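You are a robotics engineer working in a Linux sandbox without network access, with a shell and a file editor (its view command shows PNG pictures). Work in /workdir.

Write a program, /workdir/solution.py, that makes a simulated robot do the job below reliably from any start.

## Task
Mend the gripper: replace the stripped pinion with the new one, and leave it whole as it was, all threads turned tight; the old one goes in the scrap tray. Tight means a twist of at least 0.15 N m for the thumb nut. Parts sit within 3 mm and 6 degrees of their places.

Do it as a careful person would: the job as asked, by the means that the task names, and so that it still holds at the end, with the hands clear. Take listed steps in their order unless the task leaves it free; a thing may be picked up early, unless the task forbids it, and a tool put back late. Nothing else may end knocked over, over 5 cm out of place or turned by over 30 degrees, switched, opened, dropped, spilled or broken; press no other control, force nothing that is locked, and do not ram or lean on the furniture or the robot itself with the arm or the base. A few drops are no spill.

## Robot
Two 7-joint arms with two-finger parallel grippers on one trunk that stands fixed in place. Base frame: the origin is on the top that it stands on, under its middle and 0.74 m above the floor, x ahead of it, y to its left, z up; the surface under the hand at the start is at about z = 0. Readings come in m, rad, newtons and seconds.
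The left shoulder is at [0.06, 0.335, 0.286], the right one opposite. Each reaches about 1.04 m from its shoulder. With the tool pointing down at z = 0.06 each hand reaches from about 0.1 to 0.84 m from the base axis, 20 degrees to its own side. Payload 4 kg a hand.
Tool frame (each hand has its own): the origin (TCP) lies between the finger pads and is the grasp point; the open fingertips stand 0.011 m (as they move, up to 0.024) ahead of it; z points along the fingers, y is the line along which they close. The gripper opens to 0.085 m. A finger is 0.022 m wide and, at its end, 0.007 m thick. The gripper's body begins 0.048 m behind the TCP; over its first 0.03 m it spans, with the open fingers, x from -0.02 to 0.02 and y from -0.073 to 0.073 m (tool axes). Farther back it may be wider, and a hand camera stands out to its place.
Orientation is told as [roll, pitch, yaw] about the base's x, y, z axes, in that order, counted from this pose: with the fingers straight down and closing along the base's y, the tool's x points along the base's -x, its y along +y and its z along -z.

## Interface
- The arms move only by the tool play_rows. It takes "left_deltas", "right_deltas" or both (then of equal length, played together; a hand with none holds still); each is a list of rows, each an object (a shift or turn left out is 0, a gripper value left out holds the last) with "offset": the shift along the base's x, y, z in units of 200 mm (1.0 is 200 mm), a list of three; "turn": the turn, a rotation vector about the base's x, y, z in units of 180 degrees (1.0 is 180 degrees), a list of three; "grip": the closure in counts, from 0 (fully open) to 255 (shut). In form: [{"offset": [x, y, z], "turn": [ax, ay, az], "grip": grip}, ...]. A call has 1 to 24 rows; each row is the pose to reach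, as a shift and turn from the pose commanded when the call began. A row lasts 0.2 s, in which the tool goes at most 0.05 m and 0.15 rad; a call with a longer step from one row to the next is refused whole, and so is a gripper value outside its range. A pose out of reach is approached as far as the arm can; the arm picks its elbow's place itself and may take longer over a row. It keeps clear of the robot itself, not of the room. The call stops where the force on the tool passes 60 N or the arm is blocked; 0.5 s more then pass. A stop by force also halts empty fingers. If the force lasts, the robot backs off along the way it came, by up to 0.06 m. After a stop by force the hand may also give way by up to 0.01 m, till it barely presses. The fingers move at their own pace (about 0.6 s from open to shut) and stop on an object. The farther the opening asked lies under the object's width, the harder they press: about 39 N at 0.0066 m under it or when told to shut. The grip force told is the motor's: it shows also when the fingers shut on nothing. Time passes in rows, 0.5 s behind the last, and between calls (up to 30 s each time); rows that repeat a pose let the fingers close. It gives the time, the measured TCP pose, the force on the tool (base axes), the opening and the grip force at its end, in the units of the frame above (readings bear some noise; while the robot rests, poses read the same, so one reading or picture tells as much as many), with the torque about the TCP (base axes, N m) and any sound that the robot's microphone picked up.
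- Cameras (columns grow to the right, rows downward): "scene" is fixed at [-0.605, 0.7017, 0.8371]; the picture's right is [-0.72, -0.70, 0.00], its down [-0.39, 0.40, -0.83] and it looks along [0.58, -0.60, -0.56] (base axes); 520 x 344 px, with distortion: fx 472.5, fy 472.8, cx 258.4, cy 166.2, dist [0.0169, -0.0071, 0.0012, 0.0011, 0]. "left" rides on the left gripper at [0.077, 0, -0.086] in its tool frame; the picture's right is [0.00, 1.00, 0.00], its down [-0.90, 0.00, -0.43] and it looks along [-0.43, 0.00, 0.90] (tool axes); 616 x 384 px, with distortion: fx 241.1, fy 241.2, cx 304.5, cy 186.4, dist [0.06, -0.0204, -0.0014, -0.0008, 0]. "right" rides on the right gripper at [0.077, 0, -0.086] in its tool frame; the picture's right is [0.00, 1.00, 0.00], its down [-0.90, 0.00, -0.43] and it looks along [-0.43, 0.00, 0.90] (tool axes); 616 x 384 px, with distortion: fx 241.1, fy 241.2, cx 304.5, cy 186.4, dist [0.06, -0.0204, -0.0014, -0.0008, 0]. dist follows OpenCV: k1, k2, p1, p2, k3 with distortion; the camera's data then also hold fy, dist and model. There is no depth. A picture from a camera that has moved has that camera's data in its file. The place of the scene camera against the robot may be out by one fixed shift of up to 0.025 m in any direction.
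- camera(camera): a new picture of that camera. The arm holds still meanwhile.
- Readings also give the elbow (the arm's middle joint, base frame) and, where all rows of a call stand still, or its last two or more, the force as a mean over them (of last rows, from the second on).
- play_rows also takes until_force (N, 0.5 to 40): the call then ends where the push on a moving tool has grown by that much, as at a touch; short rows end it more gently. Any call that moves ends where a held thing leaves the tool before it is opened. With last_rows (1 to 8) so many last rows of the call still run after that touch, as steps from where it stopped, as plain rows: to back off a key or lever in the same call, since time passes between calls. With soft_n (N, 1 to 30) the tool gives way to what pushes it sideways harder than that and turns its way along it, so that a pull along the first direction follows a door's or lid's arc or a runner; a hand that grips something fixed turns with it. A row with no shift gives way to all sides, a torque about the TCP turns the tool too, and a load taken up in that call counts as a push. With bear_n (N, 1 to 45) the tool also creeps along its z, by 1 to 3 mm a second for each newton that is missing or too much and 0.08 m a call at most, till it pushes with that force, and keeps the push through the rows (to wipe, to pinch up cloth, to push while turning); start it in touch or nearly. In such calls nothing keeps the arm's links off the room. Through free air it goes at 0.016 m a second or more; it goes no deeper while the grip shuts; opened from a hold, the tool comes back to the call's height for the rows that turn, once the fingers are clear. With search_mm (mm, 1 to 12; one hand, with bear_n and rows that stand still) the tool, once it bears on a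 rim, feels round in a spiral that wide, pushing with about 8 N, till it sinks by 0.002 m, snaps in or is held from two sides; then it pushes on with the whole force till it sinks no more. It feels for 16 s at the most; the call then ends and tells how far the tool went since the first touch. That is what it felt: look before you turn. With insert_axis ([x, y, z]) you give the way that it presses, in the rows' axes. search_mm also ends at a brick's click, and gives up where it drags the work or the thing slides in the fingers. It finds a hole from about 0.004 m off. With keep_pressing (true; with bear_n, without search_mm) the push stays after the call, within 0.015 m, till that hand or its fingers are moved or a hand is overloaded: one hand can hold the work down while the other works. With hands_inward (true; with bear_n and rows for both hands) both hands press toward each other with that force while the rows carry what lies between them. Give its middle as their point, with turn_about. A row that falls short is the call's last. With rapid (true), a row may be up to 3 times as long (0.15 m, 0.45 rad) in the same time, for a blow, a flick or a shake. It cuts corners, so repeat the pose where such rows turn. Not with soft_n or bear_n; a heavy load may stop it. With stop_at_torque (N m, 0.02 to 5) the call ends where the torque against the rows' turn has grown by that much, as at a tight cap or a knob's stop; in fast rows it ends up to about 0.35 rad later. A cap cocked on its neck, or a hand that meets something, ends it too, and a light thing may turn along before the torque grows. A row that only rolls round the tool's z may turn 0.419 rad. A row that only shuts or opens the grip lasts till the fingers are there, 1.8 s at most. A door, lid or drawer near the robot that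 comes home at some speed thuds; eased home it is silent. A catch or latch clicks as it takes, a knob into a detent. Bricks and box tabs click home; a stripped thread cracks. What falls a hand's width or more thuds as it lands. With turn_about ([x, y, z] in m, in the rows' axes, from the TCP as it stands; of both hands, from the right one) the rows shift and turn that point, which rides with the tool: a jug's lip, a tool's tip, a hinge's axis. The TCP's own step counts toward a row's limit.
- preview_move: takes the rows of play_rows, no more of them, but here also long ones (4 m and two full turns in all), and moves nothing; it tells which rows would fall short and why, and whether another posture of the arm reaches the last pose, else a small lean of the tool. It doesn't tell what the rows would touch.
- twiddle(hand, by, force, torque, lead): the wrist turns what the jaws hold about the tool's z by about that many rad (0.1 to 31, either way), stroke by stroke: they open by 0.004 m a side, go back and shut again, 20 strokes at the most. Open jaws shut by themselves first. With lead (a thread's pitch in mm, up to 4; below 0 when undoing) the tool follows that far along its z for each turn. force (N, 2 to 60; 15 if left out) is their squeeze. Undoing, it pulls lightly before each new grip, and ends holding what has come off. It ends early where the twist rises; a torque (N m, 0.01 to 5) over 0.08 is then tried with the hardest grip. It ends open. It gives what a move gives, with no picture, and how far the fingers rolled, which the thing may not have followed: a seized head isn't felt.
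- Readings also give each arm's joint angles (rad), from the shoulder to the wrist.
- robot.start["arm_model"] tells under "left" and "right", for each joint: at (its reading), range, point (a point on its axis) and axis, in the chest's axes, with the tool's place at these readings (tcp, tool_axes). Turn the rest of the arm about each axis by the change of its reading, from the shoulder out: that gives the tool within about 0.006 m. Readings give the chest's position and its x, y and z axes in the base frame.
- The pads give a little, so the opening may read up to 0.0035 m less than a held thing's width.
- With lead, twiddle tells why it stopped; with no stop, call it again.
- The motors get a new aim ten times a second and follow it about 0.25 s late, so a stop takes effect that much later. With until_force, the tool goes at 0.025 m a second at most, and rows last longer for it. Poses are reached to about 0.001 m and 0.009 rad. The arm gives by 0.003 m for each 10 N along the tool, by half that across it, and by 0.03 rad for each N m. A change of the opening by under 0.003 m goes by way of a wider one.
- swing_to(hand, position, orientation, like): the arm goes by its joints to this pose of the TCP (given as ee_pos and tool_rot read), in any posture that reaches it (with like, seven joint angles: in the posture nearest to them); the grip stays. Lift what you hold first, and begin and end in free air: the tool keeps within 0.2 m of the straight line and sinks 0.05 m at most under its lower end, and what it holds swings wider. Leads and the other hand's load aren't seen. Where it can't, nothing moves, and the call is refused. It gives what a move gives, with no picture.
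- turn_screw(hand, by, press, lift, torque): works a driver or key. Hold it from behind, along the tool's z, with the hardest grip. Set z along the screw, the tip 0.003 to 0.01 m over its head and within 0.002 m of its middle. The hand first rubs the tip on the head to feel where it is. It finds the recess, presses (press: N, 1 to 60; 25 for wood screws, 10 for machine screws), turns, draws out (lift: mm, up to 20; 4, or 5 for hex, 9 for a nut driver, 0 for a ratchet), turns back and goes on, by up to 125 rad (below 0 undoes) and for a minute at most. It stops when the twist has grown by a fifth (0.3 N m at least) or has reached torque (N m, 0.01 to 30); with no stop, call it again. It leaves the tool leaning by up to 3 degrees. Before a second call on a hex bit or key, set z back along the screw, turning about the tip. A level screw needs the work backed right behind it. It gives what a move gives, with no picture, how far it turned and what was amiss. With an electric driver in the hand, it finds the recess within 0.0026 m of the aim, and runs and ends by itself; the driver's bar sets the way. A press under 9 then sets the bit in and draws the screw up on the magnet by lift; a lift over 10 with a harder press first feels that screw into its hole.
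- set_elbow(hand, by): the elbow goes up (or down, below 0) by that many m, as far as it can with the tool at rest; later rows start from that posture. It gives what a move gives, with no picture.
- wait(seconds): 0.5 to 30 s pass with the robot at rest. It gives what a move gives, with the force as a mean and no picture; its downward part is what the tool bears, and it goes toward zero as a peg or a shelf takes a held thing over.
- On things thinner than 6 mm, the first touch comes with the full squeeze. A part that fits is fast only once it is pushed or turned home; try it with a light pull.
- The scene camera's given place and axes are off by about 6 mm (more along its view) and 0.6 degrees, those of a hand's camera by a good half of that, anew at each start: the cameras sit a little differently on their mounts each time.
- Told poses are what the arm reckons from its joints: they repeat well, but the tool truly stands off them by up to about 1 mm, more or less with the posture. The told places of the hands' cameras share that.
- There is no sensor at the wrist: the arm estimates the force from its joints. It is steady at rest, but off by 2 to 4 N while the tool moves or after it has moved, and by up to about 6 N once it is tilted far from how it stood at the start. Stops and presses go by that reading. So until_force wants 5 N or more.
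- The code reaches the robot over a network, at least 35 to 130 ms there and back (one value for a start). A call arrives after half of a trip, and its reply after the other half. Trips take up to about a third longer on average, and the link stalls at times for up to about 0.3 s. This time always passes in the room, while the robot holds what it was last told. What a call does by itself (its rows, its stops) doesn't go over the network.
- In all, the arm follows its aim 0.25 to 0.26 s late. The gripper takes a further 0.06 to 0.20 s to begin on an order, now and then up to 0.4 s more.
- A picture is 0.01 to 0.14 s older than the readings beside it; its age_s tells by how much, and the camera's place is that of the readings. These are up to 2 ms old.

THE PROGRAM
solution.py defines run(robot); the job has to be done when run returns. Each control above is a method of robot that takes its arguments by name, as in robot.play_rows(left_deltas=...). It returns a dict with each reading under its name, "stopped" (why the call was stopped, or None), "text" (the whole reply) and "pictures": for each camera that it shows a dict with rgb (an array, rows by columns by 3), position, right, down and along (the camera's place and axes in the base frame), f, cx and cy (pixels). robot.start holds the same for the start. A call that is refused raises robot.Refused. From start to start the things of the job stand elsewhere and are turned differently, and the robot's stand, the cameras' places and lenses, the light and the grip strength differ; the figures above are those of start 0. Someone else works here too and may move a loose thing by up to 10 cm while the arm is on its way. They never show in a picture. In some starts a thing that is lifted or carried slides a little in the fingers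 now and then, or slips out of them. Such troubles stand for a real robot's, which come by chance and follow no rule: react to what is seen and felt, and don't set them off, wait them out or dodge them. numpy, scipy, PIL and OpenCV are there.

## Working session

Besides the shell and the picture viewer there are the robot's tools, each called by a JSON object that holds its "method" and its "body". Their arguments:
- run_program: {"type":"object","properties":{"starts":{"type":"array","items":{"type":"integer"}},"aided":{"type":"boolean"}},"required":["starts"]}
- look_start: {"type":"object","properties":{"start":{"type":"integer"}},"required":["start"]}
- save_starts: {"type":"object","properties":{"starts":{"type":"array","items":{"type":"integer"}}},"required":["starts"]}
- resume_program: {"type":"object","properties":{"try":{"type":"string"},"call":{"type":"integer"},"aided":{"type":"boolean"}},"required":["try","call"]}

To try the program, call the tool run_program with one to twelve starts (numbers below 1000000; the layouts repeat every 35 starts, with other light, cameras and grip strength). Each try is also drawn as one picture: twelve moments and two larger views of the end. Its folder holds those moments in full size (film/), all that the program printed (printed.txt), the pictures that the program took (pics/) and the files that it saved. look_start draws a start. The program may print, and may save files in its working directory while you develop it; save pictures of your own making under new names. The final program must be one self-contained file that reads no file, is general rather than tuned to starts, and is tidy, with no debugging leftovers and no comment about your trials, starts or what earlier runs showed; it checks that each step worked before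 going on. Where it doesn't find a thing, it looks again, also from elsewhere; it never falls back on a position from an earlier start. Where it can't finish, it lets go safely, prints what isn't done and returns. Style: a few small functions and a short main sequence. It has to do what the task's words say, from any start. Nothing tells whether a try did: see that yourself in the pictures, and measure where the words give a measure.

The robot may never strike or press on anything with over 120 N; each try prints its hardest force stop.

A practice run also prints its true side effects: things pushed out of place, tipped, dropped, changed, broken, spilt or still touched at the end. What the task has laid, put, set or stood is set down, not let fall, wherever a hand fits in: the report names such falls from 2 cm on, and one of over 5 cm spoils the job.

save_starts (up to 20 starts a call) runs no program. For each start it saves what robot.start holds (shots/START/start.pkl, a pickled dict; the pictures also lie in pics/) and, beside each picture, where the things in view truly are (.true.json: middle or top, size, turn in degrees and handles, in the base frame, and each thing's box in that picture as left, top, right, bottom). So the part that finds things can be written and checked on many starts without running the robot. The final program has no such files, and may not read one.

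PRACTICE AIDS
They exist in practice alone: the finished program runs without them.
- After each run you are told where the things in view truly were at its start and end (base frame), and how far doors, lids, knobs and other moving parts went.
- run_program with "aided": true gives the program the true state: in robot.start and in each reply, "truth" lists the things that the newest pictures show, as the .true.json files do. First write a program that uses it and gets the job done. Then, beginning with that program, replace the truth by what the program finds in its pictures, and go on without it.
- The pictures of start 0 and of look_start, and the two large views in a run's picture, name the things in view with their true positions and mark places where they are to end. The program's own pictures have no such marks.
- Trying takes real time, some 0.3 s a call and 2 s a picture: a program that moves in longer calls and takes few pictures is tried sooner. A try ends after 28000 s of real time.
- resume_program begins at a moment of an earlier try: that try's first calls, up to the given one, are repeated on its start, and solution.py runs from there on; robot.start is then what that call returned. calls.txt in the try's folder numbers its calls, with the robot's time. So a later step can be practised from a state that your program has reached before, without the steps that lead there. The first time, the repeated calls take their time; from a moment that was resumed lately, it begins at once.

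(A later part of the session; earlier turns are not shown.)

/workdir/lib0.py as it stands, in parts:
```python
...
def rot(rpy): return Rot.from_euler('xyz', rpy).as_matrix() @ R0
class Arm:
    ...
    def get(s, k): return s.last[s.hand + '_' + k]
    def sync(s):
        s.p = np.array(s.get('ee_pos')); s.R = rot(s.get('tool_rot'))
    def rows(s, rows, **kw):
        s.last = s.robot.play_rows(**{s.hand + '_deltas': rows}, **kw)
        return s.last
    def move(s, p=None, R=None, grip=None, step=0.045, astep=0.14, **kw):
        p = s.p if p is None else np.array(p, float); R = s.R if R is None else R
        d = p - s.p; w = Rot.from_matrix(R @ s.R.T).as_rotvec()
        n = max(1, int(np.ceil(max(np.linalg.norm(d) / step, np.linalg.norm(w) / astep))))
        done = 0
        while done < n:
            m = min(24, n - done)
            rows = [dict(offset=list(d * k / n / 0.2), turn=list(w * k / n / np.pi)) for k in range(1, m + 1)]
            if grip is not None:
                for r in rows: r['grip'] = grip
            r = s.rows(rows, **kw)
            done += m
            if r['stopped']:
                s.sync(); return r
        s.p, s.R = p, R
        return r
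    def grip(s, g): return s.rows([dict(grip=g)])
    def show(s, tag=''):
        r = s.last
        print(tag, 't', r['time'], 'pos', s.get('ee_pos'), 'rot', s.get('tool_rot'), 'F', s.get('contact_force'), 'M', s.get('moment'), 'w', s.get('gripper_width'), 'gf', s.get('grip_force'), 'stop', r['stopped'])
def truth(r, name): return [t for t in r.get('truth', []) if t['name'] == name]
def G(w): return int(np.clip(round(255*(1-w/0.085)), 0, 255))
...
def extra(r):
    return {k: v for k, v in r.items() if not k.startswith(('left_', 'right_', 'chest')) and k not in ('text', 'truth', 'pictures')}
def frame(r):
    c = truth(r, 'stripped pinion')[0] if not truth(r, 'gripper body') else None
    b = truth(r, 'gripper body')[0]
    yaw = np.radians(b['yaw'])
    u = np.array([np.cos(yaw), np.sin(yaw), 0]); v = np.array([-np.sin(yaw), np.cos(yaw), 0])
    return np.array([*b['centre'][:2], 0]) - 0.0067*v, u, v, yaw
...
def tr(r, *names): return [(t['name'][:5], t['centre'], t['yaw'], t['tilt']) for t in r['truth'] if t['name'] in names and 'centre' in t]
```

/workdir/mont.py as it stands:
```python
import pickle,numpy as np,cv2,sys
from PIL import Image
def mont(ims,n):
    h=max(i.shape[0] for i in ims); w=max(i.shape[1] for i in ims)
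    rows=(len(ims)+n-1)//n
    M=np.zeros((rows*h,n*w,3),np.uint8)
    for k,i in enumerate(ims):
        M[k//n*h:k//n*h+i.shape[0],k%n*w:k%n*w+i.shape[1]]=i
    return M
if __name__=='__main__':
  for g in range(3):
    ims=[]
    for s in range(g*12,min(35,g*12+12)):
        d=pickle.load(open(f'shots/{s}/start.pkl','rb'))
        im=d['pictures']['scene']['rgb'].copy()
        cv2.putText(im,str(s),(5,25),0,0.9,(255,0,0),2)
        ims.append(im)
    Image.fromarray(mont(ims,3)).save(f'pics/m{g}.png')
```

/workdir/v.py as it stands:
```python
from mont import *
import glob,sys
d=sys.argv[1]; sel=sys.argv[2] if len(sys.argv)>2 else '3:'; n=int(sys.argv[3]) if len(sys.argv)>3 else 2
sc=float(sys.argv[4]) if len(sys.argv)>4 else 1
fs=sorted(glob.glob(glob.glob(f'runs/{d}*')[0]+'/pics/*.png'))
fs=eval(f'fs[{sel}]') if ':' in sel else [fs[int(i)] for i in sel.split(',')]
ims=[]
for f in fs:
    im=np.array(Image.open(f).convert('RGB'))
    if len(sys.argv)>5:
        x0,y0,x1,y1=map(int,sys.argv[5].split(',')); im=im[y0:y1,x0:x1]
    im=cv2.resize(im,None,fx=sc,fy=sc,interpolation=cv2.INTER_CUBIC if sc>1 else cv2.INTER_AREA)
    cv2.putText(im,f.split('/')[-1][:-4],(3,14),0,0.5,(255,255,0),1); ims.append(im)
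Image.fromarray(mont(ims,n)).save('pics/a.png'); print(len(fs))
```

```bash
cd /workdir; python3 - <<'E'
s=open('lib0.py').read()
s=s.replace("""            if r['stopped']:
                s.sync(); return r""","""            short = [v for k, v in r.items() if 'out of reach' in k]
            if short: print('SHORT', short)
            if r['stopped'] or short:
                s.sync(); return r""")
s=s.replace("""    def grip(s, g)""","""    def swing(s, p, rpy, like=None):
        s.last = s.robot.swing_to(hand=s.hand, position=[float(x) for x in p], orientation=[float(x) for x in rpy], **({'like': [float(x) for x in like]} if like is not None else {}))
        s.p, s.R = np.array(p, float), rot(rpy)
    def grip(s, g)""")
s=s.replace("'stop', r['stopped'])","'stop', (r['stopped'] or '')[:70])")
s+='''
def look(robot, a, target, psi, d=0.13, tilt=0.44):
    R = rot([0, tilt, psi]); ax = R @ np.array([-0.43, 0, 0.903])
    a.move(target - d*ax - R @ np.array([0.077, 0, -0.086]), R)
    return robot.camera(camera=a.hand)
'''
open('lib0.py','w').write(s)
E
cat > e5.py <<'E'
def run(robot):
    o, u, v, yaw = frame(robot.start)
    o = np.array([0.3615, 0.344, 0])
    a = Arm(robot, 'left')
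    b = Arm(robot, 'right'); b.move(b.p + [0, -0.3, 0.05])
    a.move(a.p + 0.05*Z)
    a.swing(o + 0.16*Z, [0, 0, yaw], [0,0.2,0,2.2,0,0.7,-1.5])
    psi = yaw - np.pi/2
    R = rot([0, 0, yaw])
    for w in (0.016, 0.046):
        a.move(o + 0.1*v - 0.05*u + 0.1*Z, R, grip=G(w)); a.move(a.p - 0.07*Z); a.move(a.p - 0.015*Z, step=0.002, until_force=5); a.show('table'); a.move(a.p + 0.08*Z)
    a.move(o + 0.1*Z, R, grip=G(0.058))
    a.move(o + 0.055*Z, step=0.01, until_force=8); a.show()
    r = robot.camera(camera='left')
    a.grip(G(0.040)); a.show()
    a.move(o + 0.075*Z, step=0.003); a.show()
    a.move(o + 0.09*Z); r = robot.camera(camera='left'); print(tr(r, 'window cover', 'gripper body'))
    park = o + 0.10*v - 0.05*u
    a.move(park + 0.09*Z); a.move(park + 0.035*Z); a.move(park + 0.018*Z, step=0.003, until_force=6); a.show('down')
    a.grip(G(0.058)); a.move(a.p + 0.08*Z); r = robot.camera(camera='left'); print(tr(r, 'window cover', 'gripper body', 'stripped pinion'))
    a.grip(0)
    look(robot, a, o + 0.03*Z, psi, 0.15); a.show()
    a.move(o + 0.075*Z, rot([0,0,psi])); robot.camera(camera='left'); a.show()
    a.move(o + 0.075*Z, R, grip=G(0.03))
    a.move(o + 0.058*Z, step=0.005, until_force=8); a.show(); robot.camera(camera='left')
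    a.grip(G(0.010)); a.show()
    a.move(o + 0.085*Z, step=0.003); a.show()
    a.move(o + 0.1*Z); r = robot.camera(camera='left'); print(tr(r, 'short rack finger', 'long rack finger', 'gripper body', 'stripped pinion'))
    t = np.array([0.445, 0.562, 0.004])
    a.move(t + 0.1*Z); a.move(t + 0.05*Z); a.move(t + 0.03*Z, step=0.003, until_force=6); a.show('down')
    a.grip(G(0.03)); a.move(a.p + 0.08*Z); robot.camera(camera='left')
    a.move(o + 0.12*Z, grip=0)
    look(robot, a, o + 0.03*Z, psi, 0.15); a.show()
    a.move(o + 0.075*Z, rot([0,0,psi])); robot.camera(camera='left'); a.show()
    a.move(o + 0.075*Z, R); r = robot.camera(camera='left')
    print(tr(r, 'short rack finger', 'long rack finger', 'gripper body', 'stripped pinion'))
E
cat lib0.py e5.py > solution.py
```

```text
(no output)
```

{"method": "resume_program", "body": {"try": "runs/007_start3", "call": 70, "aided": true}}

```text
start 3: the program ran to its end; ended at 288 s after 49 calls; force stops 0; side effects: none; picture: runs/010_start3/film.png
truly, at the start (base frame, m): gripper body middle [0.37, 0.338, 0.025], turned -116.0 degrees; short rack finger middle [0.306, 0.347, 0.025], turned -116.0 degrees; long rack finger middle [0.341, 0.374, 0.025], turned -116.0 degrees; new pinion middle [0.196, 0.199, 0.012], turned 78.0 degrees; window cover middle [0.364, 0.341, 0.036], turned -116.0 degrees; thumb nut middle [0.375, 0.365, 0.047], turned -116.0 degrees; thumb nut middle [0.352, 0.317, 0.047], turned -116.0 degrees; stripped pinion middle [0.364, 0.341, 0.032], turned -116.0 degrees; scrap tray top [0.445, 0.562, 0.004], turned -128.0 degrees; leaflet middle [0.529, 0.172, 0.133], turned -139.0 degrees; scrap tray middle [0.445, 0.562, 0.015], turned -128.0 degrees
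truly, at the end (base frame, m): gripper body middle [0.368, 0.344, 0.025], turned -86.0 degrees; short rack finger middle [0.309, 0.321, 0.025], turned -86.0 degrees; long rack finger middle [0.325, 0.361, 0.025], turned -86.0 degrees; new pinion middle [0.196, 0.199, 0.012], turned 78.0 degrees; window cover middle [0.446, 0.563, 0.019], turned -86.0 degrees; thumb nut middle [0.371, 0.454, 0.007], turned -35.0 degrees; thumb nut middle [0.314, 0.24, 0.007], turned 0.0 degrees; stripped pinion middle [0.446, 0.563, 0.016], turned -87.0 degrees; scrap tray top [0.445, 0.562, 0.004], turned -128.0 degrees; leaflet middle [0.529, 0.172, 0.133], turned -139.0 degrees; scrap tray middle [0.445, 0.562, 0.015], turned -128.0 degrees; hex key set middle [0.186, -0.314, 0.014], turned 70.0 degrees
] M [0.28, -0.11, 0.1] w 0.058 gf 0.0 stop stopped in row 5 (left hand): the force on the tool changed by as much
 t 243.2 pos [0.3624, 0.3438, 0.0608] rot [0.002, 0.002, -1.503] F [1.5, 1.0, 10.9] M [-0.01, 0.52, -0.02] w 0.0405 gf 2.6 stop 
 t 245.0 pos [0.3616, 0.3435, 0.0748] rot [0.005, 0.002, -1.503] F [0.1, 0.5, -1.6] M [-0.03, 0.0, 0.0] w 0.04 gf 0.0 stop 
[('gripp', [0.367, 0.344, 0.025], -86.0, 0), ('windo', [0.362, 0.344, 0.036], -86.0, 0)]
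down t 250.3 pos [0.4583, 0.4005, 0.022] rot [0.004, 0.002, -1.503] F [-0.3, -0.1, 0.1] M [0.05, -0.04, 0.08] w 0.04 gf 0.3 stop stopped in row 6 (left hand): the force on the tool changed by as much
[('gripp', [0.367, 0.344, 0.025], -86.0, 0), ('windo', [0.362, 0.344, 0.036], -86.0, 0), ('strip', [0.361, 0.344, 0.032], -87.0, 0)]
SHORT ['row 8 (row 8: joint 4 at its end (1 is at the shoulder); short by 0.003 m and 0.035 rad)']
 t 256.1 pos [0.3751, 0.363, 0.0812] rot [0.086, 0.288, -2.498] F [0.8, 0.8, 2.5] M [-0.05, 0.21, -0.03] w 0.0853 gf 0.1 stop 
 t 257.9 pos [0.361, 0.344, 0.0754] rot [0.003, 0.004, -3.077] F [0.4, -0.9, 0.6] M [0.31, 0.11, 0.04] w 0.0853 gf 0.1 stop 
 t 262.7 pos [0.3615, 0.3437, 0.0629] rot [-0.002, 0.0, -1.506] F [-0.5, 0.4, 1.6] M [0.04, -0.13, 0.07] w 0.03 gf 0.0 stop stopped in row 4 (left hand): the force on the tool changed by as much
 t 264.3 pos [0.3608, 0.3437, 0.0638] rot [-0.004, 0.0, -1.506] F [-2.3, 0.0, 3.3] M [0.03, -0.12, 0.01] w 0.0181 gf 27.2 stop 
 t 266.8 pos [0.3615, 0.344, 0.0848] rot [0.0, 0.0, -1.506] F [-1.5, -0.1, -0.7] M [0.13, -0.26, -0.12] w 0.0181 gf 26.9 stop 
[('gripp', [0.368, 0.344, 0.025], -86.0, 0), ('short', [0.309, 0.321, 0.025], -86.0, 0), ('long ', [0.325, 0.361, 0.025], -86.0, 0), ('strip', [0.362, 0.344, 0.069], -87.0, 0)]
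down t 272.4 pos [0.4449, 0.5622, 0.0474] rot [0.002, 0.003, -1.506] F [0.0, -0.6, 1.5] M [0.09, -0.03, 0.1] w 0.0181 gf 27.1 stop stopped in row 5 (left hand): the force on the tool changed by as much
SHORT ['row 8 (row 8: joint 4 at its end (1 is at the shoulder); short by 0.007 m and 0.14 rad)']
 t 282.4 pos [0.3437, 0.3422, 0.0907] rot [0.089, 0.253, -2.396] F [-0.6, 1.8, 1.0] M [-0.22, -0.03, -0.02] w 0.0853 gf 0.0 stop 
 t 284.4 pos [0.3617, 0.3444, 0.076] rot [0.002, -0.003, -3.075] F [0.2, 1.0, 0.5] M [-0.18, 0.0, 0.02] w 0.0853 gf 0.0 stop 
[('gripp', [0.368, 0.344, 0.025], -86.0, 0), ('short', [0.309, 0.321, 0.025], -86.0, 0), ('long ', [0.325, 0.361, 0.025], -86.0, 0), ('strip', [0.446, 0.563, 0.016], -87.0, 0)]
```

```bash
cd /workdir; head -5 runs/010*/printed.txt; python3 v.py 010 -11: 4 1.25 150,40,460,290
```

```text
table t 230.6 pos [0.458, 0.4007, 0.0236] rot [-0.002, 0.0, -1.505] F [0.3, 1.5, 1.9] M [-0.07, 0.13, 0.14] w 0.016 gf 0.1 stop stopped in row 6 (left hand): the force on the tool changed by as much
table t 236.3 pos [0.4583, 0.4014, 0.0211] rot [-0.002, 0.0, -1.496] F [-0.3, -0.5, 0.7] M [0.11, -0.09, 0.1] w 0.0461 gf 0.0 stop stopped in row 8 (left hand): the force on the tool changed by as much
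 t 241.3 pos [0.3607, 0.3437, 0.0585] rot [0.005, 0.002, -1.503] F [-1.4, -0.9, 2.9] M [0.28, -0.11, 0.1] w 0.058 gf 0.0 stop stopped in row 5 (left hand): the force on the tool changed by as much
 t 243.2 pos [0.3624, 0.3438, 0.0608] rot [0.002, 0.002, -1.503] F [1.5, 1.0, 10.9] M [-0.01, 0.52, -0.02] w 0.0405 gf 2.6 stop 
 t 245.0 pos [0.3616, 0.3435, 0.0748] rot [0.005, 0.002, -1.503] F [0.1, 0.5, -1.6] M [-0.03, 0.0, 0.0] w 0.04 gf 0.0 stop 
11
```

View /workdir/pics/a.png

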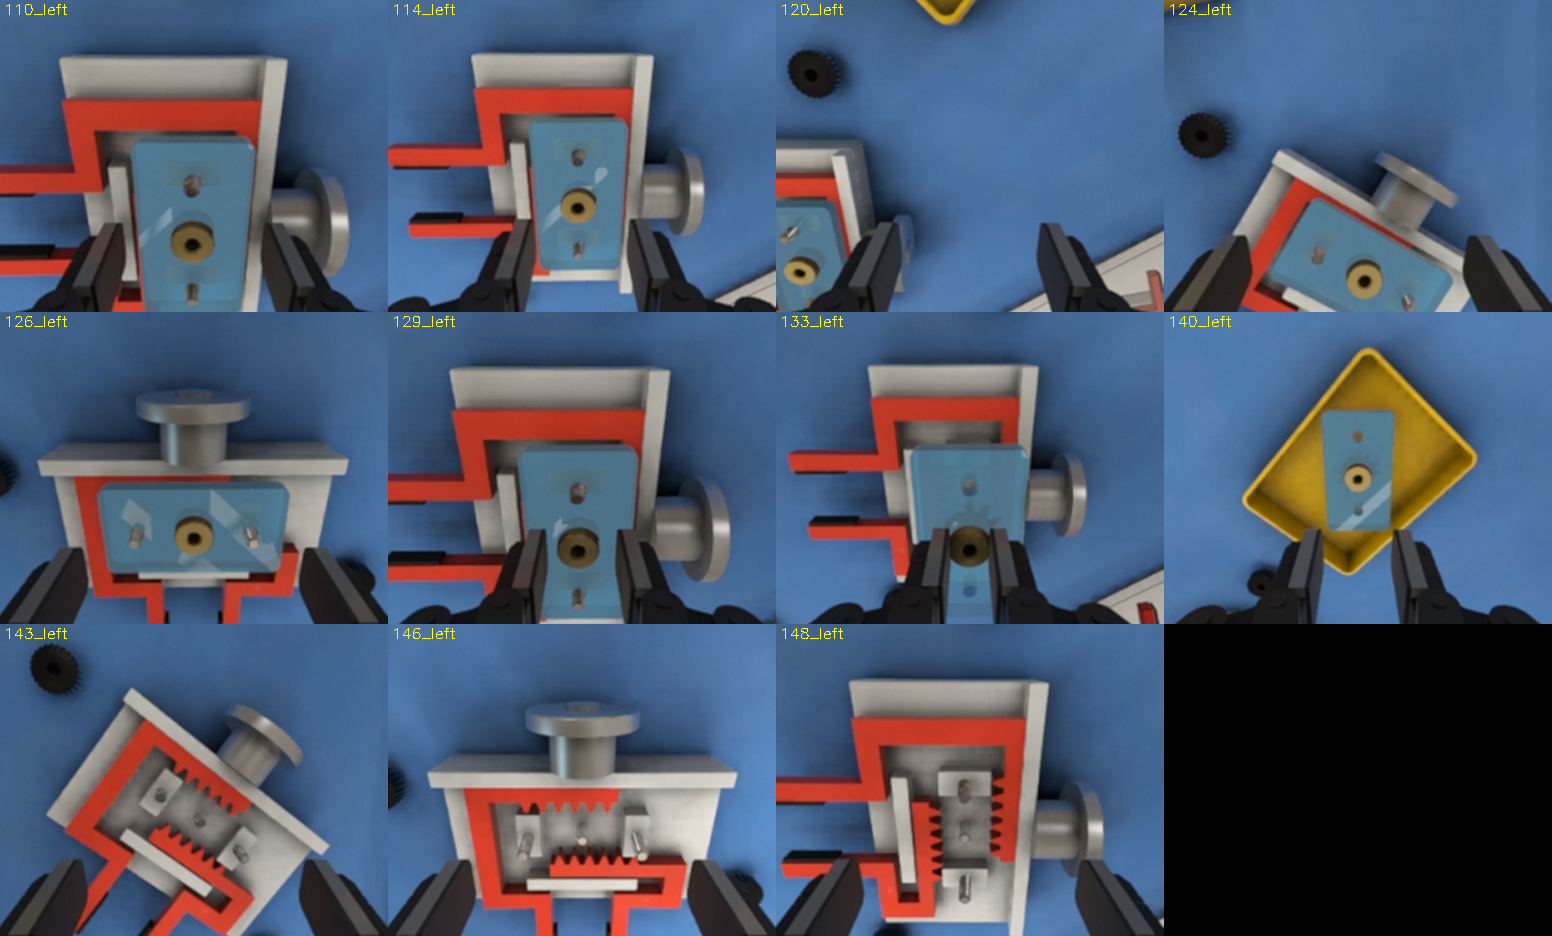

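```bash
cd /workdir; cat > vis0.py <<'E'
import numpy as np, cv2, json, glob
from PIL import Image
def load(f):
    f=glob.glob(f)[0]
    c=json.load(open(f[:-4]+'.json')); c={k:(np.array(v) if isinstance(v,list) else v) for k,v in c.items()}
    c['rgb']=np.array(Image.open(f).convert('RGB')); return c
def proj(c,P):
    d=np.asarray(P,float)-c['position']
    z=d@c['along']; x=d@c['right']/z; y=d@c['down']/z
    k1,k2,p1,p2,k3=c['dist']; r=x*x+y*y; s=1+r*(k1+r*(k2+r*k3))
    return np.stack([c['cx']+c['f']*(x*s+2*p1*x*y+p2*(r+2*x*x)), c['cy']+c['fy']*(y*s+p1*(r+2*y*y)+2*p2*x*y)],-1)
def rect(c,o,yaw,z,ur=(-80,80),vr=(-110,75),s=5,grid=True):
    U,V=np.meshgrid(np.arange(ur[0],ur[1],1/s)*1e-3,np.arange(vr[1],vr[0],-1/s)*1e-3)
    P=np.stack([o[0]+U*np.cos(yaw)-V*np.sin(yaw),o[1]+U*np.sin(yaw)+V*np.cos(yaw),U*0+z],-1)
    q=proj(c,P).astype(np.float32)
    im=cv2.remap(c['rgb'],q[...,0],q[...,1],cv2.INTER_CUBIC)
    if grid:
        for u in range(-100,101,10):
            for v in range(-120,101,10):
                cv2.drawMarker(im,(int((u-ur[0])*s),int((vr[1]-v)*s)),(0,255,0),cv2.MARKER_CROSS,9 if u and v else 21,1)
    return im
E
python3 -c "
from vis0 import *
from mont import mont
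o=(0.3615,0.344);y=np.radians(-86)
a=rect(load('runs/010*/pics/146_left.png'),o,y,0.03,vr=(-70,75)); b=rect(load('runs/010*/pics/148_left.png'),o,y,0.03,vr=(-70,75))
Image.fromarray(mont([a,b],2)).save('pics/a.png')
"
```

```text
(no output)
```

View /workdir/pics/a.png

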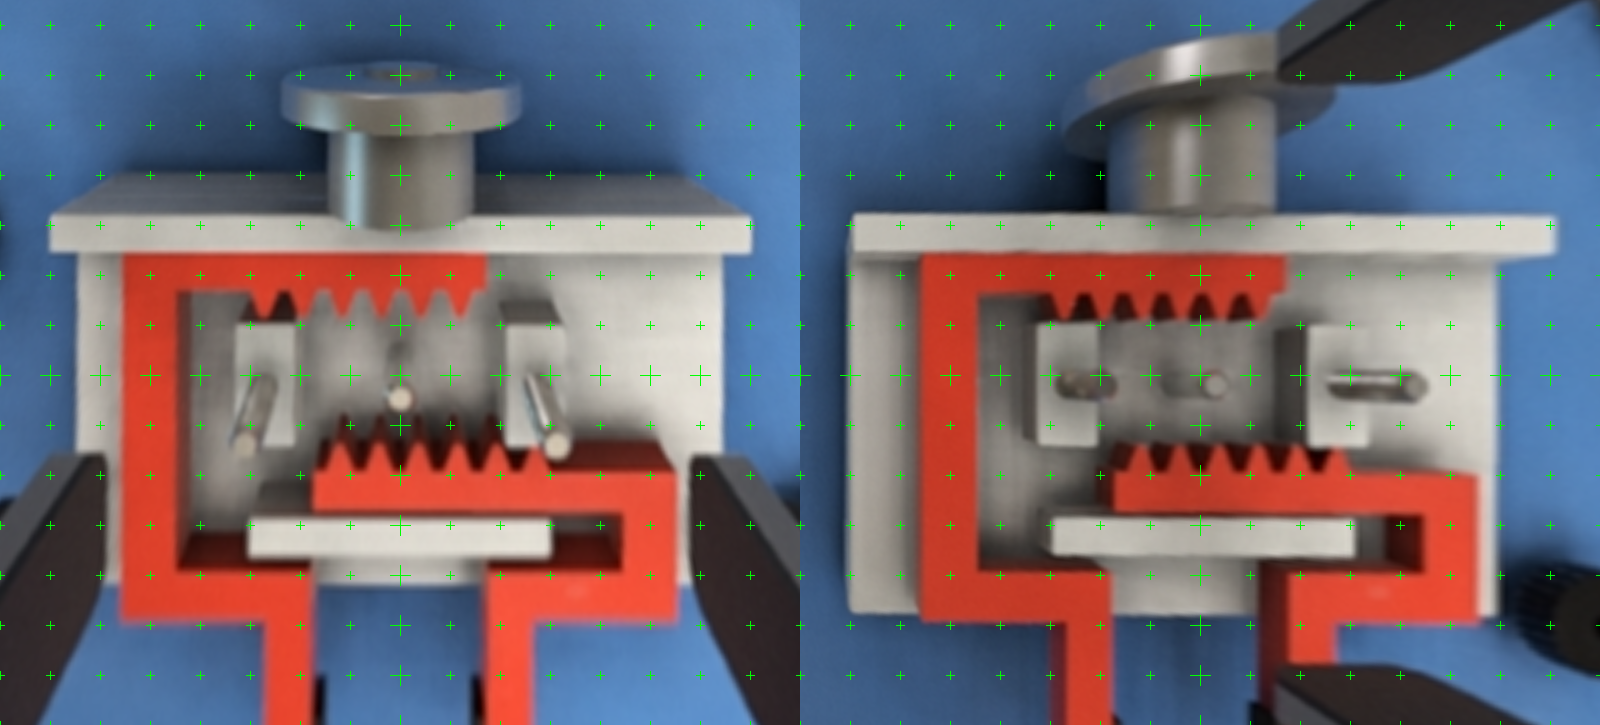

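```bash
cd /workdir; cat > e7.py <<'E'
def fine(a, p, R=None):
    a.move(p, R)
def run(robot):
    o, u, v, yaw = frame(robot.start)
    o = np.array([0.3612, 0.344, 0])
    a = Arm(robot, 'left')
    b = Arm(robot, 'right'); b.move(b.p + [0, -0.3, 0.05])
    a.move(a.p + 0.05*Z)
    a.swing(o + 0.16*Z, [0, 0, yaw], [0,0.2,0,2.2,0,0.7,-1.5])
    R = rot([0, 0, yaw])
    a.move(o + 0.075*Z, R, grip=G(0.051))
    a.move(o + 0.0537*Z, step=0.01, until_force=8); a.show()
    a.grip(G(0.038)); a.show(); r = robot.camera(camera='left')
    a.move(o + 0.075*Z, step=0.003); a.show()
    a.move(o + 0.09*Z); r = robot.camera(camera='left'); print(tr(r, 'window cover', 'gripper body'))
    park = o + 0.10*v - 0.05*u
    a.move(park + 0.09*Z); a.move(park + 0.03*Z); a.move(park + 0.018*Z, step=0.003, until_force=6); a.show('down')
    a.grip(G(0.058)); a.move(a.p + 0.05*Z); r = robot.camera(camera='left'); print(tr(r, 'window cover', 'gripper body', 'stripped pinion'))
    a.move(a.p + 0.02*Z)
    a.move(o + 0.085*Z, R, grip=G(0.028)); robot.camera(camera='left')
    a.move(o + 0.0556*Z, step=0.005, until_force=8); a.show()
    a.grip(G(0.010)); a.show()
    a.move(o + 0.08*Z, step=0.003); a.show()
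    a.move(o + 0.1*Z); r = robot.camera(camera='left'); print(tr(r, 'short rack finger', 'long rack finger', 'gripper body', 'stripped pinion'))
    t = np.array([0.445, 0.562, 0.004])
    a.move(t + 0.1*Z); a.move(t + 0.045*Z); a.move(t + 0.03*Z, step=0.003, until_force=6); a.show('down')
    a.grip(G(0.03)); a.move(a.p + 0.08*Z); robot.camera(camera='left')
    a.move([0.3, 0.62, 0.3], grip=0)
    n = np.array([0.196, 0.199, 0.0])
    b.swing([0.24, 0.18, 0.25], [0, 0, np.radians(78+180)], [1.2,0.6,0,1.7,0,0.7,0]); b.show(); print(b.get('joint angles'))
    b.move(n + 0.13*Z); robot.camera(camera='right')
    b.move(n + 0.065*Z, grip=G(0.03)); robot.camera(camera='right')
    b.move(n + 0.0356*Z, step=0.005, until_force=8); b.show()
    b.grip(G(0.010)); b.show(); robot.camera(camera='right')
    b.move(n + 0.1*Z); r = robot.camera(camera='right'); print(tr(r, 'new pinion'))
    b.move(o + 0.1*Z, R); b.move(o + 0.078*Z); b.show(); r = robot.camera(camera='right'); print(tr(r, 'new pinion', 'gripper body'))
    b.move(o + 0.054*Z, step=0.002, until_force=6); b.show('insert')
    r = robot.camera(camera='right'); print(tr(r, 'new pinion', 'gripper body', 'short rack finger', 'long rack finger'))
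    if b.p[2] > 0.058:
        r = b.rows([{}]*3, bear_n=8, search_mm=4); b.show(); print(extra(r))
        r = robot.camera(camera='right'); print(tr(r, 'new pinion', 'gripper body', 'short rack finger', 'long rack finger'))
E
cat lib0.py e7.py > solution.py
```

```text
(no output)
```

{"method": "resume_program", "body": {"try": "runs/007_start3", "call": 70, "aided": true}}

```text
start 3: the program ran to its end; ended at 295 s after 48 calls; force stops 0; side effects: gr pinion is still touched; picture: runs/011_start3/film.png
truly, at the start (base frame, m): gripper body middle [0.37, 0.338, 0.025], turned -116.0 degrees; short rack finger middle [0.306, 0.347, 0.025], turned -116.0 degrees; long rack finger middle [0.341, 0.374, 0.025], turned -116.0 degrees; new pinion middle [0.196, 0.199, 0.012], turned 78.0 degrees; window cover middle [0.364, 0.341, 0.036], turned -116.0 degrees; thumb nut middle [0.375, 0.365, 0.047], turned -116.0 degrees; thumb nut middle [0.352, 0.317, 0.047], turned -116.0 degrees; stripped pinion middle [0.364, 0.341, 0.032], turned -116.0 degrees; scrap tray top [0.445, 0.562, 0.004], turned -128.0 degrees; leaflet middle [0.529, 0.172, 0.133], turned -139.0 degrees; scrap tray middle [0.445, 0.562, 0.015], turned -128.0 degrees
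truly, at the end (base frame, m): gripper body middle [0.368, 0.344, 0.025], turned -86.0 degrees; short rack finger middle [0.309, 0.321, 0.025], turned -86.0 degrees; long rack finger middle [0.326, 0.361, 0.025], turned -86.0 degrees; new pinion middle [0.361, 0.343, 0.044], turned 93.0 degrees; window cover middle [0.459, 0.401, 0.005], turned -86.0 degrees; thumb nut middle [0.371, 0.454, 0.007], turned -35.0 degrees; thumb nut middle [0.314, 0.24, 0.007], turned 0.0 degrees; stripped pinion middle [0.446, 0.563, 0.016], turned -86.0 degrees; scrap tray top [0.445, 0.562, 0.004], turned -128.0 degrees; leaflet middle [0.529, 0.172, 0.133], turned -139.0 degrees; scrap tray middle [0.445, 0.562, 0.015], turned -128.0 degrees
3, 0.18, 0.04] w 0.0276 gf 0.1 stop 
 t 244.2 pos [0.3607, 0.3441, 0.0553] rot [0.0, -0.002, -1.505] F [0.0, 1.7, 0.2] M [0.01, 0.05, 0.0] w 0.0181 gf 29.7 stop 
 t 246.7 pos [0.3609, 0.3436, 0.0804] rot [0.002, -0.002, -1.505] F [0.1, -0.6, -0.7] M [0.07, -0.02, 0.0] w 0.0181 gf 30.0 stop 
[('gripp', [0.368, 0.344, 0.025], -86.0, 0), ('short', [0.309, 0.321, 0.025], -86.0, 0), ('long ', [0.326, 0.361, 0.025], -86.0, 0), ('strip', [0.362, 0.345, 0.077], -86.0, 0)]
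down t 252.3 pos [0.4448, 0.5627, 0.0389] rot [0.002, 0.0, -1.505] F [0.0, -0.2, 1.7] M [0.0, 0.01, 0.14] w 0.0181 gf 29.5 stop stopped in row 5 (left hand): the force on the tool changed by as much
 t 266.7 pos [0.2402, 0.1801, 0.2497] rot [0.003, -0.004, -1.779] F [0.1, -0.5, -0.7] M [0.07, -0.04, -0.06] w 0.0853 gf 0.1 stop 
[1.192, 0.599, -0.07, 1.213, 0.044, 1.333, 0.103]
 t 271.7 pos [0.196, 0.1985, 0.0357] rot [0.0, 0.0, -1.78] F [-0.5, -0.9, 0.9] M [0.15, -0.02, 0.06] w 0.0304 gf 0.0 stop 
 t 273.4 pos [0.1961, 0.1985, 0.0355] rot [0.0, 0.0, -1.78] F [-0.5, -0.6, 1.1] M [0.09, -0.01, 0.01] w 0.0181 gf 38.6 stop 
[('new p', [0.196, 0.199, 0.077], 78.0, 0)]
SHORT ['row 5 (row 5: joint 4 at its end (1 is at the shoulder); short by 0.013 m and 0.017 rad)']
SHORT ['row 1 (row 1: joint 4 at its end (1 is at the shoulder); short by 0.013 m and 0.0 rad)']
 t 278.6 pos [0.3563, 0.3376, 0.0887] rot [0.007, 0.012, -1.513] F [-1.8, 0.0, -0.2] M [-0.08, -0.43, 0.05] w 0.0181 gf 38.8 stop 
[('gripp', [0.368, 0.344, 0.025], -86.0, 0), ('new p', [0.357, 0.338, 0.065], 93.0, 1)]
insert t 282.5 pos [0.3599, 0.3423, 0.0674] rot [0.014, 0.019, -1.513] F [-1.0, 1.9, 1.9] M [0.1, -0.42, -0.02] w 0.0181 gf 38.5 stop stopped in row 14 (right hand): the force on the tool changed by as mu
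[('gripp', [0.368, 0.344, 0.025], -86.0, 0), ('short', [0.309, 0.321, 0.025], -86.0, 0), ('long ', [0.326, 0.361, 0.025], -86.0, 0), ('new p', [0.361, 0.343, 0.044], 93.0, 2)]
 t 295.2 pos [0.3599, 0.3424, 0.0674] rot [0.014, 0.019, -1.513] F [-1.7, 0.3, 2.1] M [-0.03, -0.35, -0.06] w 0.0181 gf 38.6 stop 
{'stopped': None, 'time': 295.2, 'right hand out of reach, approached as far as the arm can': 'row 1, 2, 3 (row 1: joint 4 at its end (1 is at the shoulder); short by 0.0 m and 0.0 rad)', "right joints allow a turn about the tool's z of": [3.316, -2.443]}
[('gripp', [0.368, 0.344, 0.025], -86.0, 0), ('short', [0.309, 0.321, 0.025], -86.0, 0), ('long ', [0.326, 0.361, 0.025], -86.0, 0), ('new p', [0.361, 0.343, 0.044], 93.0, 2)]
```

```bash
cd /workdir; head -12 runs/011*/printed.txt | cut -c1-200; python3 v.py 011 -12: 4 1.25 150,40,460,290
```

```text
 t 228.1 pos [0.3608, 0.3443, 0.0543] rot [0.0, 0.004, -1.498] F [0.8, -0.5, 2.4] M [0.12, -0.04, 0.04] w 0.0517 gf 1.0 stop 
 t 229.1 pos [0.3605, 0.3441, 0.0551] rot [0.0, 0.004, -1.498] F [-2.2, 0.6, 4.9] M [0.16, -0.22, -0.06] w 0.0456 gf 37.9 stop 
 t 231.7 pos [0.3607, 0.3438, 0.0748] rot [-0.002, 0.004, -1.498] F [-1.0, -1.7, -0.8] M [0.34, -0.09, 0.03] w 0.0456 gf 37.7 stop 
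[('gripp', [0.368, 0.344, 0.025], -86.0, 0), ('windo', [0.362, 0.344, 0.071], -86.0, 0)]
down t 236.7 pos [0.4578, 0.4007, 0.0239] rot [0.0, 0.002, -1.498] F [-0.9, -1.5, 1.3] M [0.24, -0.05, 0.08] w 0.0456 gf 37.8 stop stopped in row 4 (left hand): the force on the tool changed by as muc
[('gripp', [0.368, 0.344, 0.025], -86.0, 0), ('windo', [0.459, 0.401, 0.005], -86.0, 0), ('strip', [0.362, 0.344, 0.032], -86.0, 0)]
 t 243.0 pos [0.3608, 0.3441, 0.0551] rot [0.0, -0.002, -1.505] F [0.8, 1.8, 1.7] M [-0.03, 0.18, 0.04] w 0.0276 gf 0.1 stop 
 t 244.2 pos [0.3607, 0.3441, 0.0553] rot [0.0, -0.002, -1.505] F [0.0, 1.7, 0.2] M [0.01, 0.05, 0.0] w 0.0181 gf 29.7 stop 
 t 246.7 pos [0.3609, 0.3436, 0.0804] rot [0.002, -0.002, -1.505] F [0.1, -0.6, -0.7] M [0.07, -0.02, 0.0] w 0.0181 gf 30.0 stop 
[('gripp', [0.368, 0.344, 0.025], -86.0, 0), ('short', [0.309, 0.321, 0.025], -86.0, 0), ('long ', [0.326, 0.361, 0.025], -86.0, 0), ('strip', [0.362, 0.345, 0.077], -86.0, 0)]
down t 252.3 pos [0.4448, 0.5627, 0.0389] rot [0.002, 0.0, -1.505] F [0.0, -0.2, 1.7] M [0.0, 0.01, 0.14] w 0.0181 gf 29.5 stop stopped in row 5 (left hand): the force on the tool changed by as much
 t 266.7 pos [0.2402, 0.1801, 0.2497] rot [0.003, -0.004, -1.779] F [0.1, -0.5, -0.7] M [0.07, -0.04, -0.06] w 0.0853 gf 0.1 stop 
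12
```

View /workdir/pics/a.png

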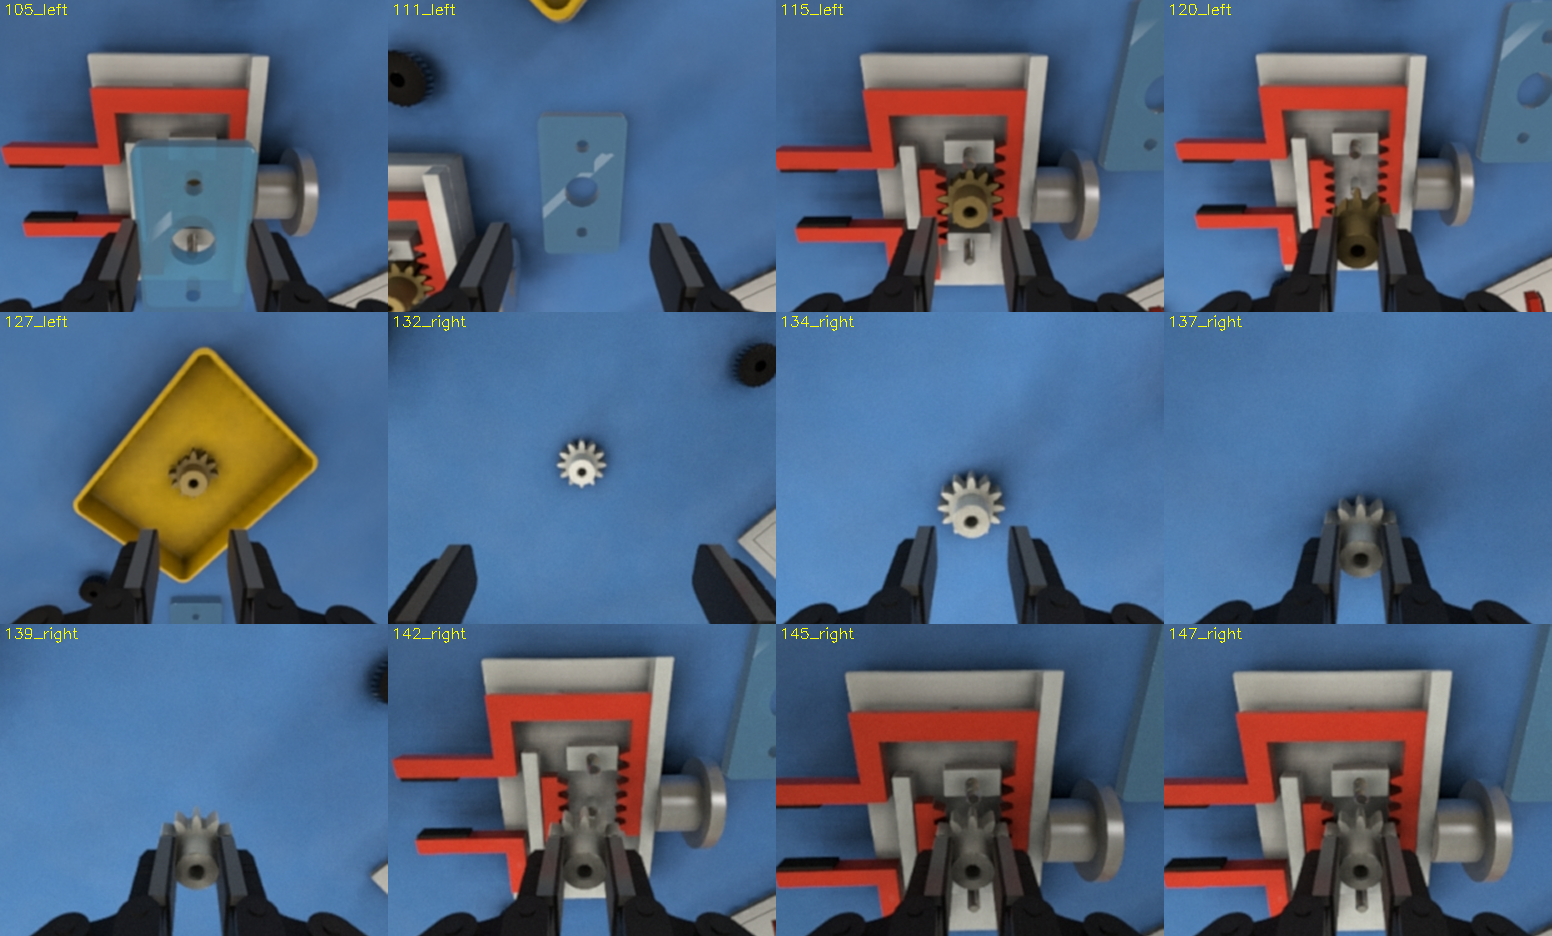

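```bash
cd /workdir; tail -12 runs/011*/calls.txt | tr '\n' ';'; cat > e8.py <<'E'
def run(robot):
    yaw = np.radians(-86); u = np.array([np.cos(yaw), np.sin(yaw), 0]); v = np.array([-np.sin(yaw), np.cos(yaw), 0])
    o = np.array([0.3612, 0.344, 0]); R = rot([0, 0, yaw])
    a = Arm(robot, 'left'); b = Arm(robot, 'right')
    P = lambda *n: print(tr(robot.camera(camera='left'), *n))
    b.move(b.p + [-0.01, -0.02, 0.02]); s = np.array([0.37, 0.22, 0])
    b.move(s + 0.09*Z, R); b.move(s + 0.042*Z); b.move(s + 0.03*Z, step=0.003, until_force=6); b.show(); b.grip(G(0.03)); b.move(s + 0.15*Z); b.move([0.37, -0.1, 0.3])
    a.move(s + 0.12*Z, R, grip=G(0.028)); a.move(s + 0.0356*Z); a.grip(255); a.move(s + 0.09*Z); P('new pinion')
    a.move(o + 0.09*Z); a.move(o + 0.075*Z); a.show()
    a.move(o + 0.053*Z, step=0.002, until_force=6); a.show('insert'); P('new pinion', 'gripper body', 'short rack finger', 'long rack finger')
    if a.p[2] > 0.058:
        r = a.rows([{}]*3, bear_n=8, search_mm=4); a.show(); print(extra(r)); a.sync()
        P('new pinion', 'gripper body', 'short rack finger', 'long rack finger')
    a.grip(G(0.028)); a.move(o + 0.09*Z); P('new pinion', 'gripper body', 'short rack finger', 'long rack finger')
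    park = np.array([0.458, 0.4008, 0])
    a.move(park + 0.08*Z, grip=G(0.056)); a.move(park + 0.0235*Z); a.grip(255); a.show(); a.move(park + 0.085*Z)
    a.move(o + 0.085*Z); a.move(o + 0.075*Z); P('window cover'); a.show()
    a.move(o + 0.051*Z, step=0.002, until_force=6); a.show('cover'); P('window cover', 'gripper body')
    if a.p[2] > 0.057:
        r = a.rows([{}]*3, bear_n=8, search_mm=4); a.show(); print(extra(r)); a.sync()
    a.move(a.p + 0.001*Z); a.grip(G(0.052)); a.move(o + 0.1*Z); P('window cover', 'gripper body')
    n = np.array([0.3705, 0.454, 0])
    a.move(n + 0.09*Z, grip=G(0.034)); a.move(n + 0.030*Z); a.grip(255); a.show(); a.move(n + 0.09*Z)
    st = o - 0.027*u
    a.move(st + 0.09*Z); a.move(st + 0.082*Z); P('thumb nut')
    a.move(st + 0.070*Z, step=0.001, until_force=5); a.show('nut'); P('thumb nut', 'gripper body')
    a.last = robot.twiddle(hand='left', by=6, force=20, lead=1.0, torque=0.22); a.show(); print(extra(a.last)); P('thumb nut', 'gripper body')
E
cat lib0.py e8.py > solution.py
```

```text
107 271.7 s play_rows;108 273.4 s play_rows;109 273.6 s camera;110 274.8 s play_rows;111 274.9 s camera;112 277.4 s play_rows;113 278.6 s play_rows;114 278.7 s camera;115 282.5 s play_rows;116 282.6 s camera;117 295.2 s play_rows;118 295.4 s camera;
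```

{"method": "resume_program", "body": {"try": "runs/011_start3", "call": 114, "aided": true}}

```text
start 3: the program ran to its end; ended at 370 s after 46 calls; force stops 0; side effects: none; picture: runs/012_start3/film.png
truly, at the start (base frame, m): gripper body middle [0.37, 0.338, 0.025], turned -116.0 degrees; short rack finger middle [0.306, 0.347, 0.025], turned -116.0 degrees; long rack finger middle [0.341, 0.374, 0.025], turned -116.0 degrees; new pinion middle [0.196, 0.199, 0.012], turned 78.0 degrees; window cover middle [0.364, 0.341, 0.036], turned -116.0 degrees; thumb nut middle [0.375, 0.365, 0.047], turned -116.0 degrees; thumb nut middle [0.352, 0.317, 0.047], turned -116.0 degrees; stripped pinion middle [0.364, 0.341, 0.032], turned -116.0 degrees; scrap tray top [0.445, 0.562, 0.004], turned -128.0 degrees; leaflet middle [0.529, 0.172, 0.133], turned -139.0 degrees; scrap tray middle [0.445, 0.562, 0.015], turned -128.0 degrees
truly, at the end (base frame, m): gripper body middle [0.369, 0.346, 0.025], turned -88.0 degrees; short rack finger middle [0.309, 0.325, 0.025], turned -88.0 degrees; long rack finger middle [0.326, 0.363, 0.025], turned -87.0 degrees; new pinion middle [0.362, 0.346, 0.032], turned 93.0 degrees; window cover middle [0.362, 0.346, 0.036], turned -88.0 degrees; thumb nut middle [0.361, 0.373, 0.053], turned -27.0 degrees; thumb nut middle [0.314, 0.24, 0.007], turned 0.0 degrees; stripped pinion middle [0.446, 0.563, 0.016], turned -86.0 degrees; scrap tray top [0.445, 0.562, 0.004], turned -128.0 degrees; scrap tray middle [0.445, 0.562, 0.015], turned -128.0 degrees; leaflet middle [0.53, 0.168, 0.133], turned -138.0 degrees; hex key set middle [0.186, -0.314, 0.014], turned 70.0 degrees
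25], -86.0, 0), ('short', [0.31, 0.324, 0.025], -86.0, 0), ('long ', [0.326, 0.365, 0.025], -86.0, 0), ('new p', [0.362, 0.348, 0.032], 94.0, 0)]
[('gripp', [0.369, 0.348, 0.025], -86.0, 0), ('short', [0.31, 0.324, 0.025], -86.0, 0), ('long ', [0.326, 0.365, 0.025], -86.0, 0), ('new p', [0.362, 0.348, 0.032], 94.0, 0)]
 t 325.4 pos [0.4558, 0.4009, 0.022] rot [-0.007, 0.019, -1.505] F [-0.5, 0.6, 2.1] M [0.07, -0.05, 0.02] w 0.0456 gf 38.5 stop 
[('windo', [0.36, 0.344, 0.055], -86.0, 0)]
 t 328.6 pos [0.3593, 0.3446, 0.0731] rot [-0.003, 0.017, -1.506] F [-0.1, 0.2, 0.3] M [0.02, -0.07, -0.04] w 0.0456 gf 38.9 stop 
cover t 330.1 pos [0.3597, 0.3449, 0.0702] rot [-0.003, 0.017, -1.506] F [-0.2, 0.3, 0.9] M [0.04, -0.05, 0.02] w 0.0456 gf 38.8 stop stopped in row 3 (left hand): the force on the tool changed by as much
[('gripp', [0.369, 0.348, 0.025], -86.0, 0), ('windo', [0.361, 0.344, 0.053], -86.0, 0)]
 t 335.8 pos [0.3606, 0.3474, 0.0531] rot [-0.002, 0.019, -1.508] F [1.2, 0.3, 0.8] M [0.05, -0.06, 0.16] w 0.0456 gf 38.6 stop stopped in row 3 (left hand): it sank and bears again, or is held from
{'stopped': 'stopped in row 3 (left hand): it sank and bears again, or is held from two sides; the commanded pose is now the measured one', 'time': 335.8, "left joints allow a turn about the tool's z of": [6.109, -2.793], 'the left tool went since the first touch': [0.0005, 0.0029, -0.0169], 'stopped in row 3 (left hand)': 'it sank and bears again, or is held from two sides; the commanded pose is now the measured one'}
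[('gripp', [0.37, 0.348, 0.025], -86.0, 0), ('windo', [0.363, 0.347, 0.036], -86.0, 0)]
 t 342.6 pos [0.37, 0.4542, 0.0295] rot [-0.002, 0.019, -1.506] F [0.1, 1.0, -0.1] M [-0.01, 0.0, 0.05] w 0.0237 gf 39.1 stop 
[('thumb', [0.36, 0.371, 0.06], -35.0, 0), ('thumb', [0.314, 0.24, 0.007], 0.0, 0)]
nut t 347.5 pos [0.3591, 0.3713, 0.0774] rot [-0.002, 0.019, -1.506] F [1.1, -0.5, 0.5] M [0.07, -0.01, 0.03] w 0.0237 gf 39.1 stop stopped in row 6 (left hand): the force on the tool changed by as much
[('gripp', [0.37, 0.348, 0.025], -86.0, 0), ('thumb', [0.36, 0.371, 0.055], -35.0, 0), ('thumb', [0.314, 0.24, 0.007], 0.0, 0)]
 t 369.5 pos [0.3593, 0.3753, 0.0755] rot [-0.01, -0.019, 1.916] F [0.0, -0.7, 1.1] M [0.1, -0.05, 0.07] w 0.0351 gf 0.0 stop 
{'stopped': None, 'time': 369.5, 'fingers rolled': 6.004, 'strokes': 3}
[('gripp', [0.369, 0.346, 0.025], -88.0, 0), ('thumb', [0.361, 0.373, 0.053], -27.0, 0), ('thumb', [0.314, 0.24, 0.007], 0.0, 0)]
```

```bash
cd /workdir; head -14 runs/012*/printed.txt | cut -c1-250
```

```text
 t 284.5 pos [0.3702, 0.2202, 0.0358] rot [0.0, -0.002, -1.506] F [-0.5, -0.3, 1.2] M [0.08, -0.09, 0.09] w 0.0181 gf 39.4 stop stopped in row 5 (right hand): the force on the tool changed by as muc
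[('new p', [0.372, 0.221, 0.067], 94.0, 1)]
 t 298.2 pos [0.3611, 0.3444, 0.0741] rot [0.002, 0.002, -1.497] F [0.6, -1.1, 0.0] M [0.27, 0.0, 0.22] w 0.0181 gf 38.7 stop 
insert t 299.9 pos [0.3609, 0.344, 0.0689] rot [0.002, 0.002, -1.497] F [-0.8, -1.0, 1.1] M [0.1, -0.05, 0.02] w 0.0181 gf 39.0 stop stopped in row 5 (left hand): the force on the tool changed by as much
[('gripp', [0.368, 0.345, 0.025], -86.0, 0), ('short', [0.309, 0.321, 0.025], -86.0, 0), ('long ', [0.326, 0.361, 0.025], -86.0, 0), ('new p', [0.362, 0.345, 0.046], 94.0, 1)]
 t 318.7 pos [0.3614, 0.3464, 0.0548] rot [0.0, 0.016, -1.504] F [1.8, -2.5, 4.3] M [0.03, -0.02, 0.1] w 0.0181 gf 38.4 stop 
{'stopped': None, 'time': 318.7, "left joints allow a turn about the tool's z of": [6.109, -2.793], 'the left tool went since the first touch': [0.0007, 0.0028, -0.0003]}
[('gripp', [0.369, 0.348, 0.025], -86.0, 0), ('short', [0.31, 0.324, 0.025], -86.0, 0), ('long ', [0.326, 0.365, 0.025], -86.0, 0), ('new p', [0.362, 0.348, 0.032], 94.0, 0)]
[('gripp', [0.369, 0.348, 0.025], -86.0, 0), ('short', [0.31, 0.324, 0.025], -86.0, 0), ('long ', [0.326, 0.365, 0.025], -86.0, 0), ('new p', [0.362, 0.348, 0.032], 94.0, 0)]
 t 325.4 pos [0.4558, 0.4009, 0.022] rot [-0.007, 0.019, -1.505] F [-0.5, 0.6, 2.1] M [0.07, -0.05, 0.02] w 0.0456 gf 38.5 stop 
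[('windo', [0.36, 0.344, 0.055], -86.0, 0)]
 t 328.6 pos [0.3593, 0.3446, 0.0731] rot [-0.003, 0.017, -1.506] F [-0.1, 0.2, 0.3] M [0.02, -0.07, -0.04] w 0.0456 gf 38.9 stop 
cover t 330.1 pos [0.3597, 0.3449, 0.0702] rot [-0.003, 0.017, -1.506] F [-0.2, 0.3, 0.9] M [0.04, -0.05, 0.02] w 0.0456 gf 38.8 stop stopped in row 3 (left hand): the force on the tool changed by as much
[('gripp', [0.369, 0.348, 0.025], -86.0, 0), ('windo', [0.361, 0.344, 0.053], -86.0, 0)]
```

```bash
cd /workdir; tail -2 runs/012*/calls.txt; cat > e9.py <<'E'
def run(robot):
    a = Arm(robot, 'left')
    P = lambda *n: print(tr(robot.camera(camera='left'), *n))
    for i in range(6):
        a.last = robot.twiddle(hand='left', by=31, force=15, lead=1.0, torque=0.25); a.show(); print(extra(a.last), a.get('joint angles')); P('thumb nut', 'gripper body')
        if a.last['stopped']: break
    a.sync()
    a.grip(255); a.show()
    for i in range(3):
        r = a.rows([dict(turn=[0, 0, -0.02*k/np.pi]) for k in range(1, 4)] + [dict(turn=[0, 0, -0.06/np.pi])]*2); a.show(); P('thumb nut', 'gripper body')
E
cat lib0.py e9.py > solution.py
```

```text
159 369.5 s twiddle
160 369.6 s camera
```

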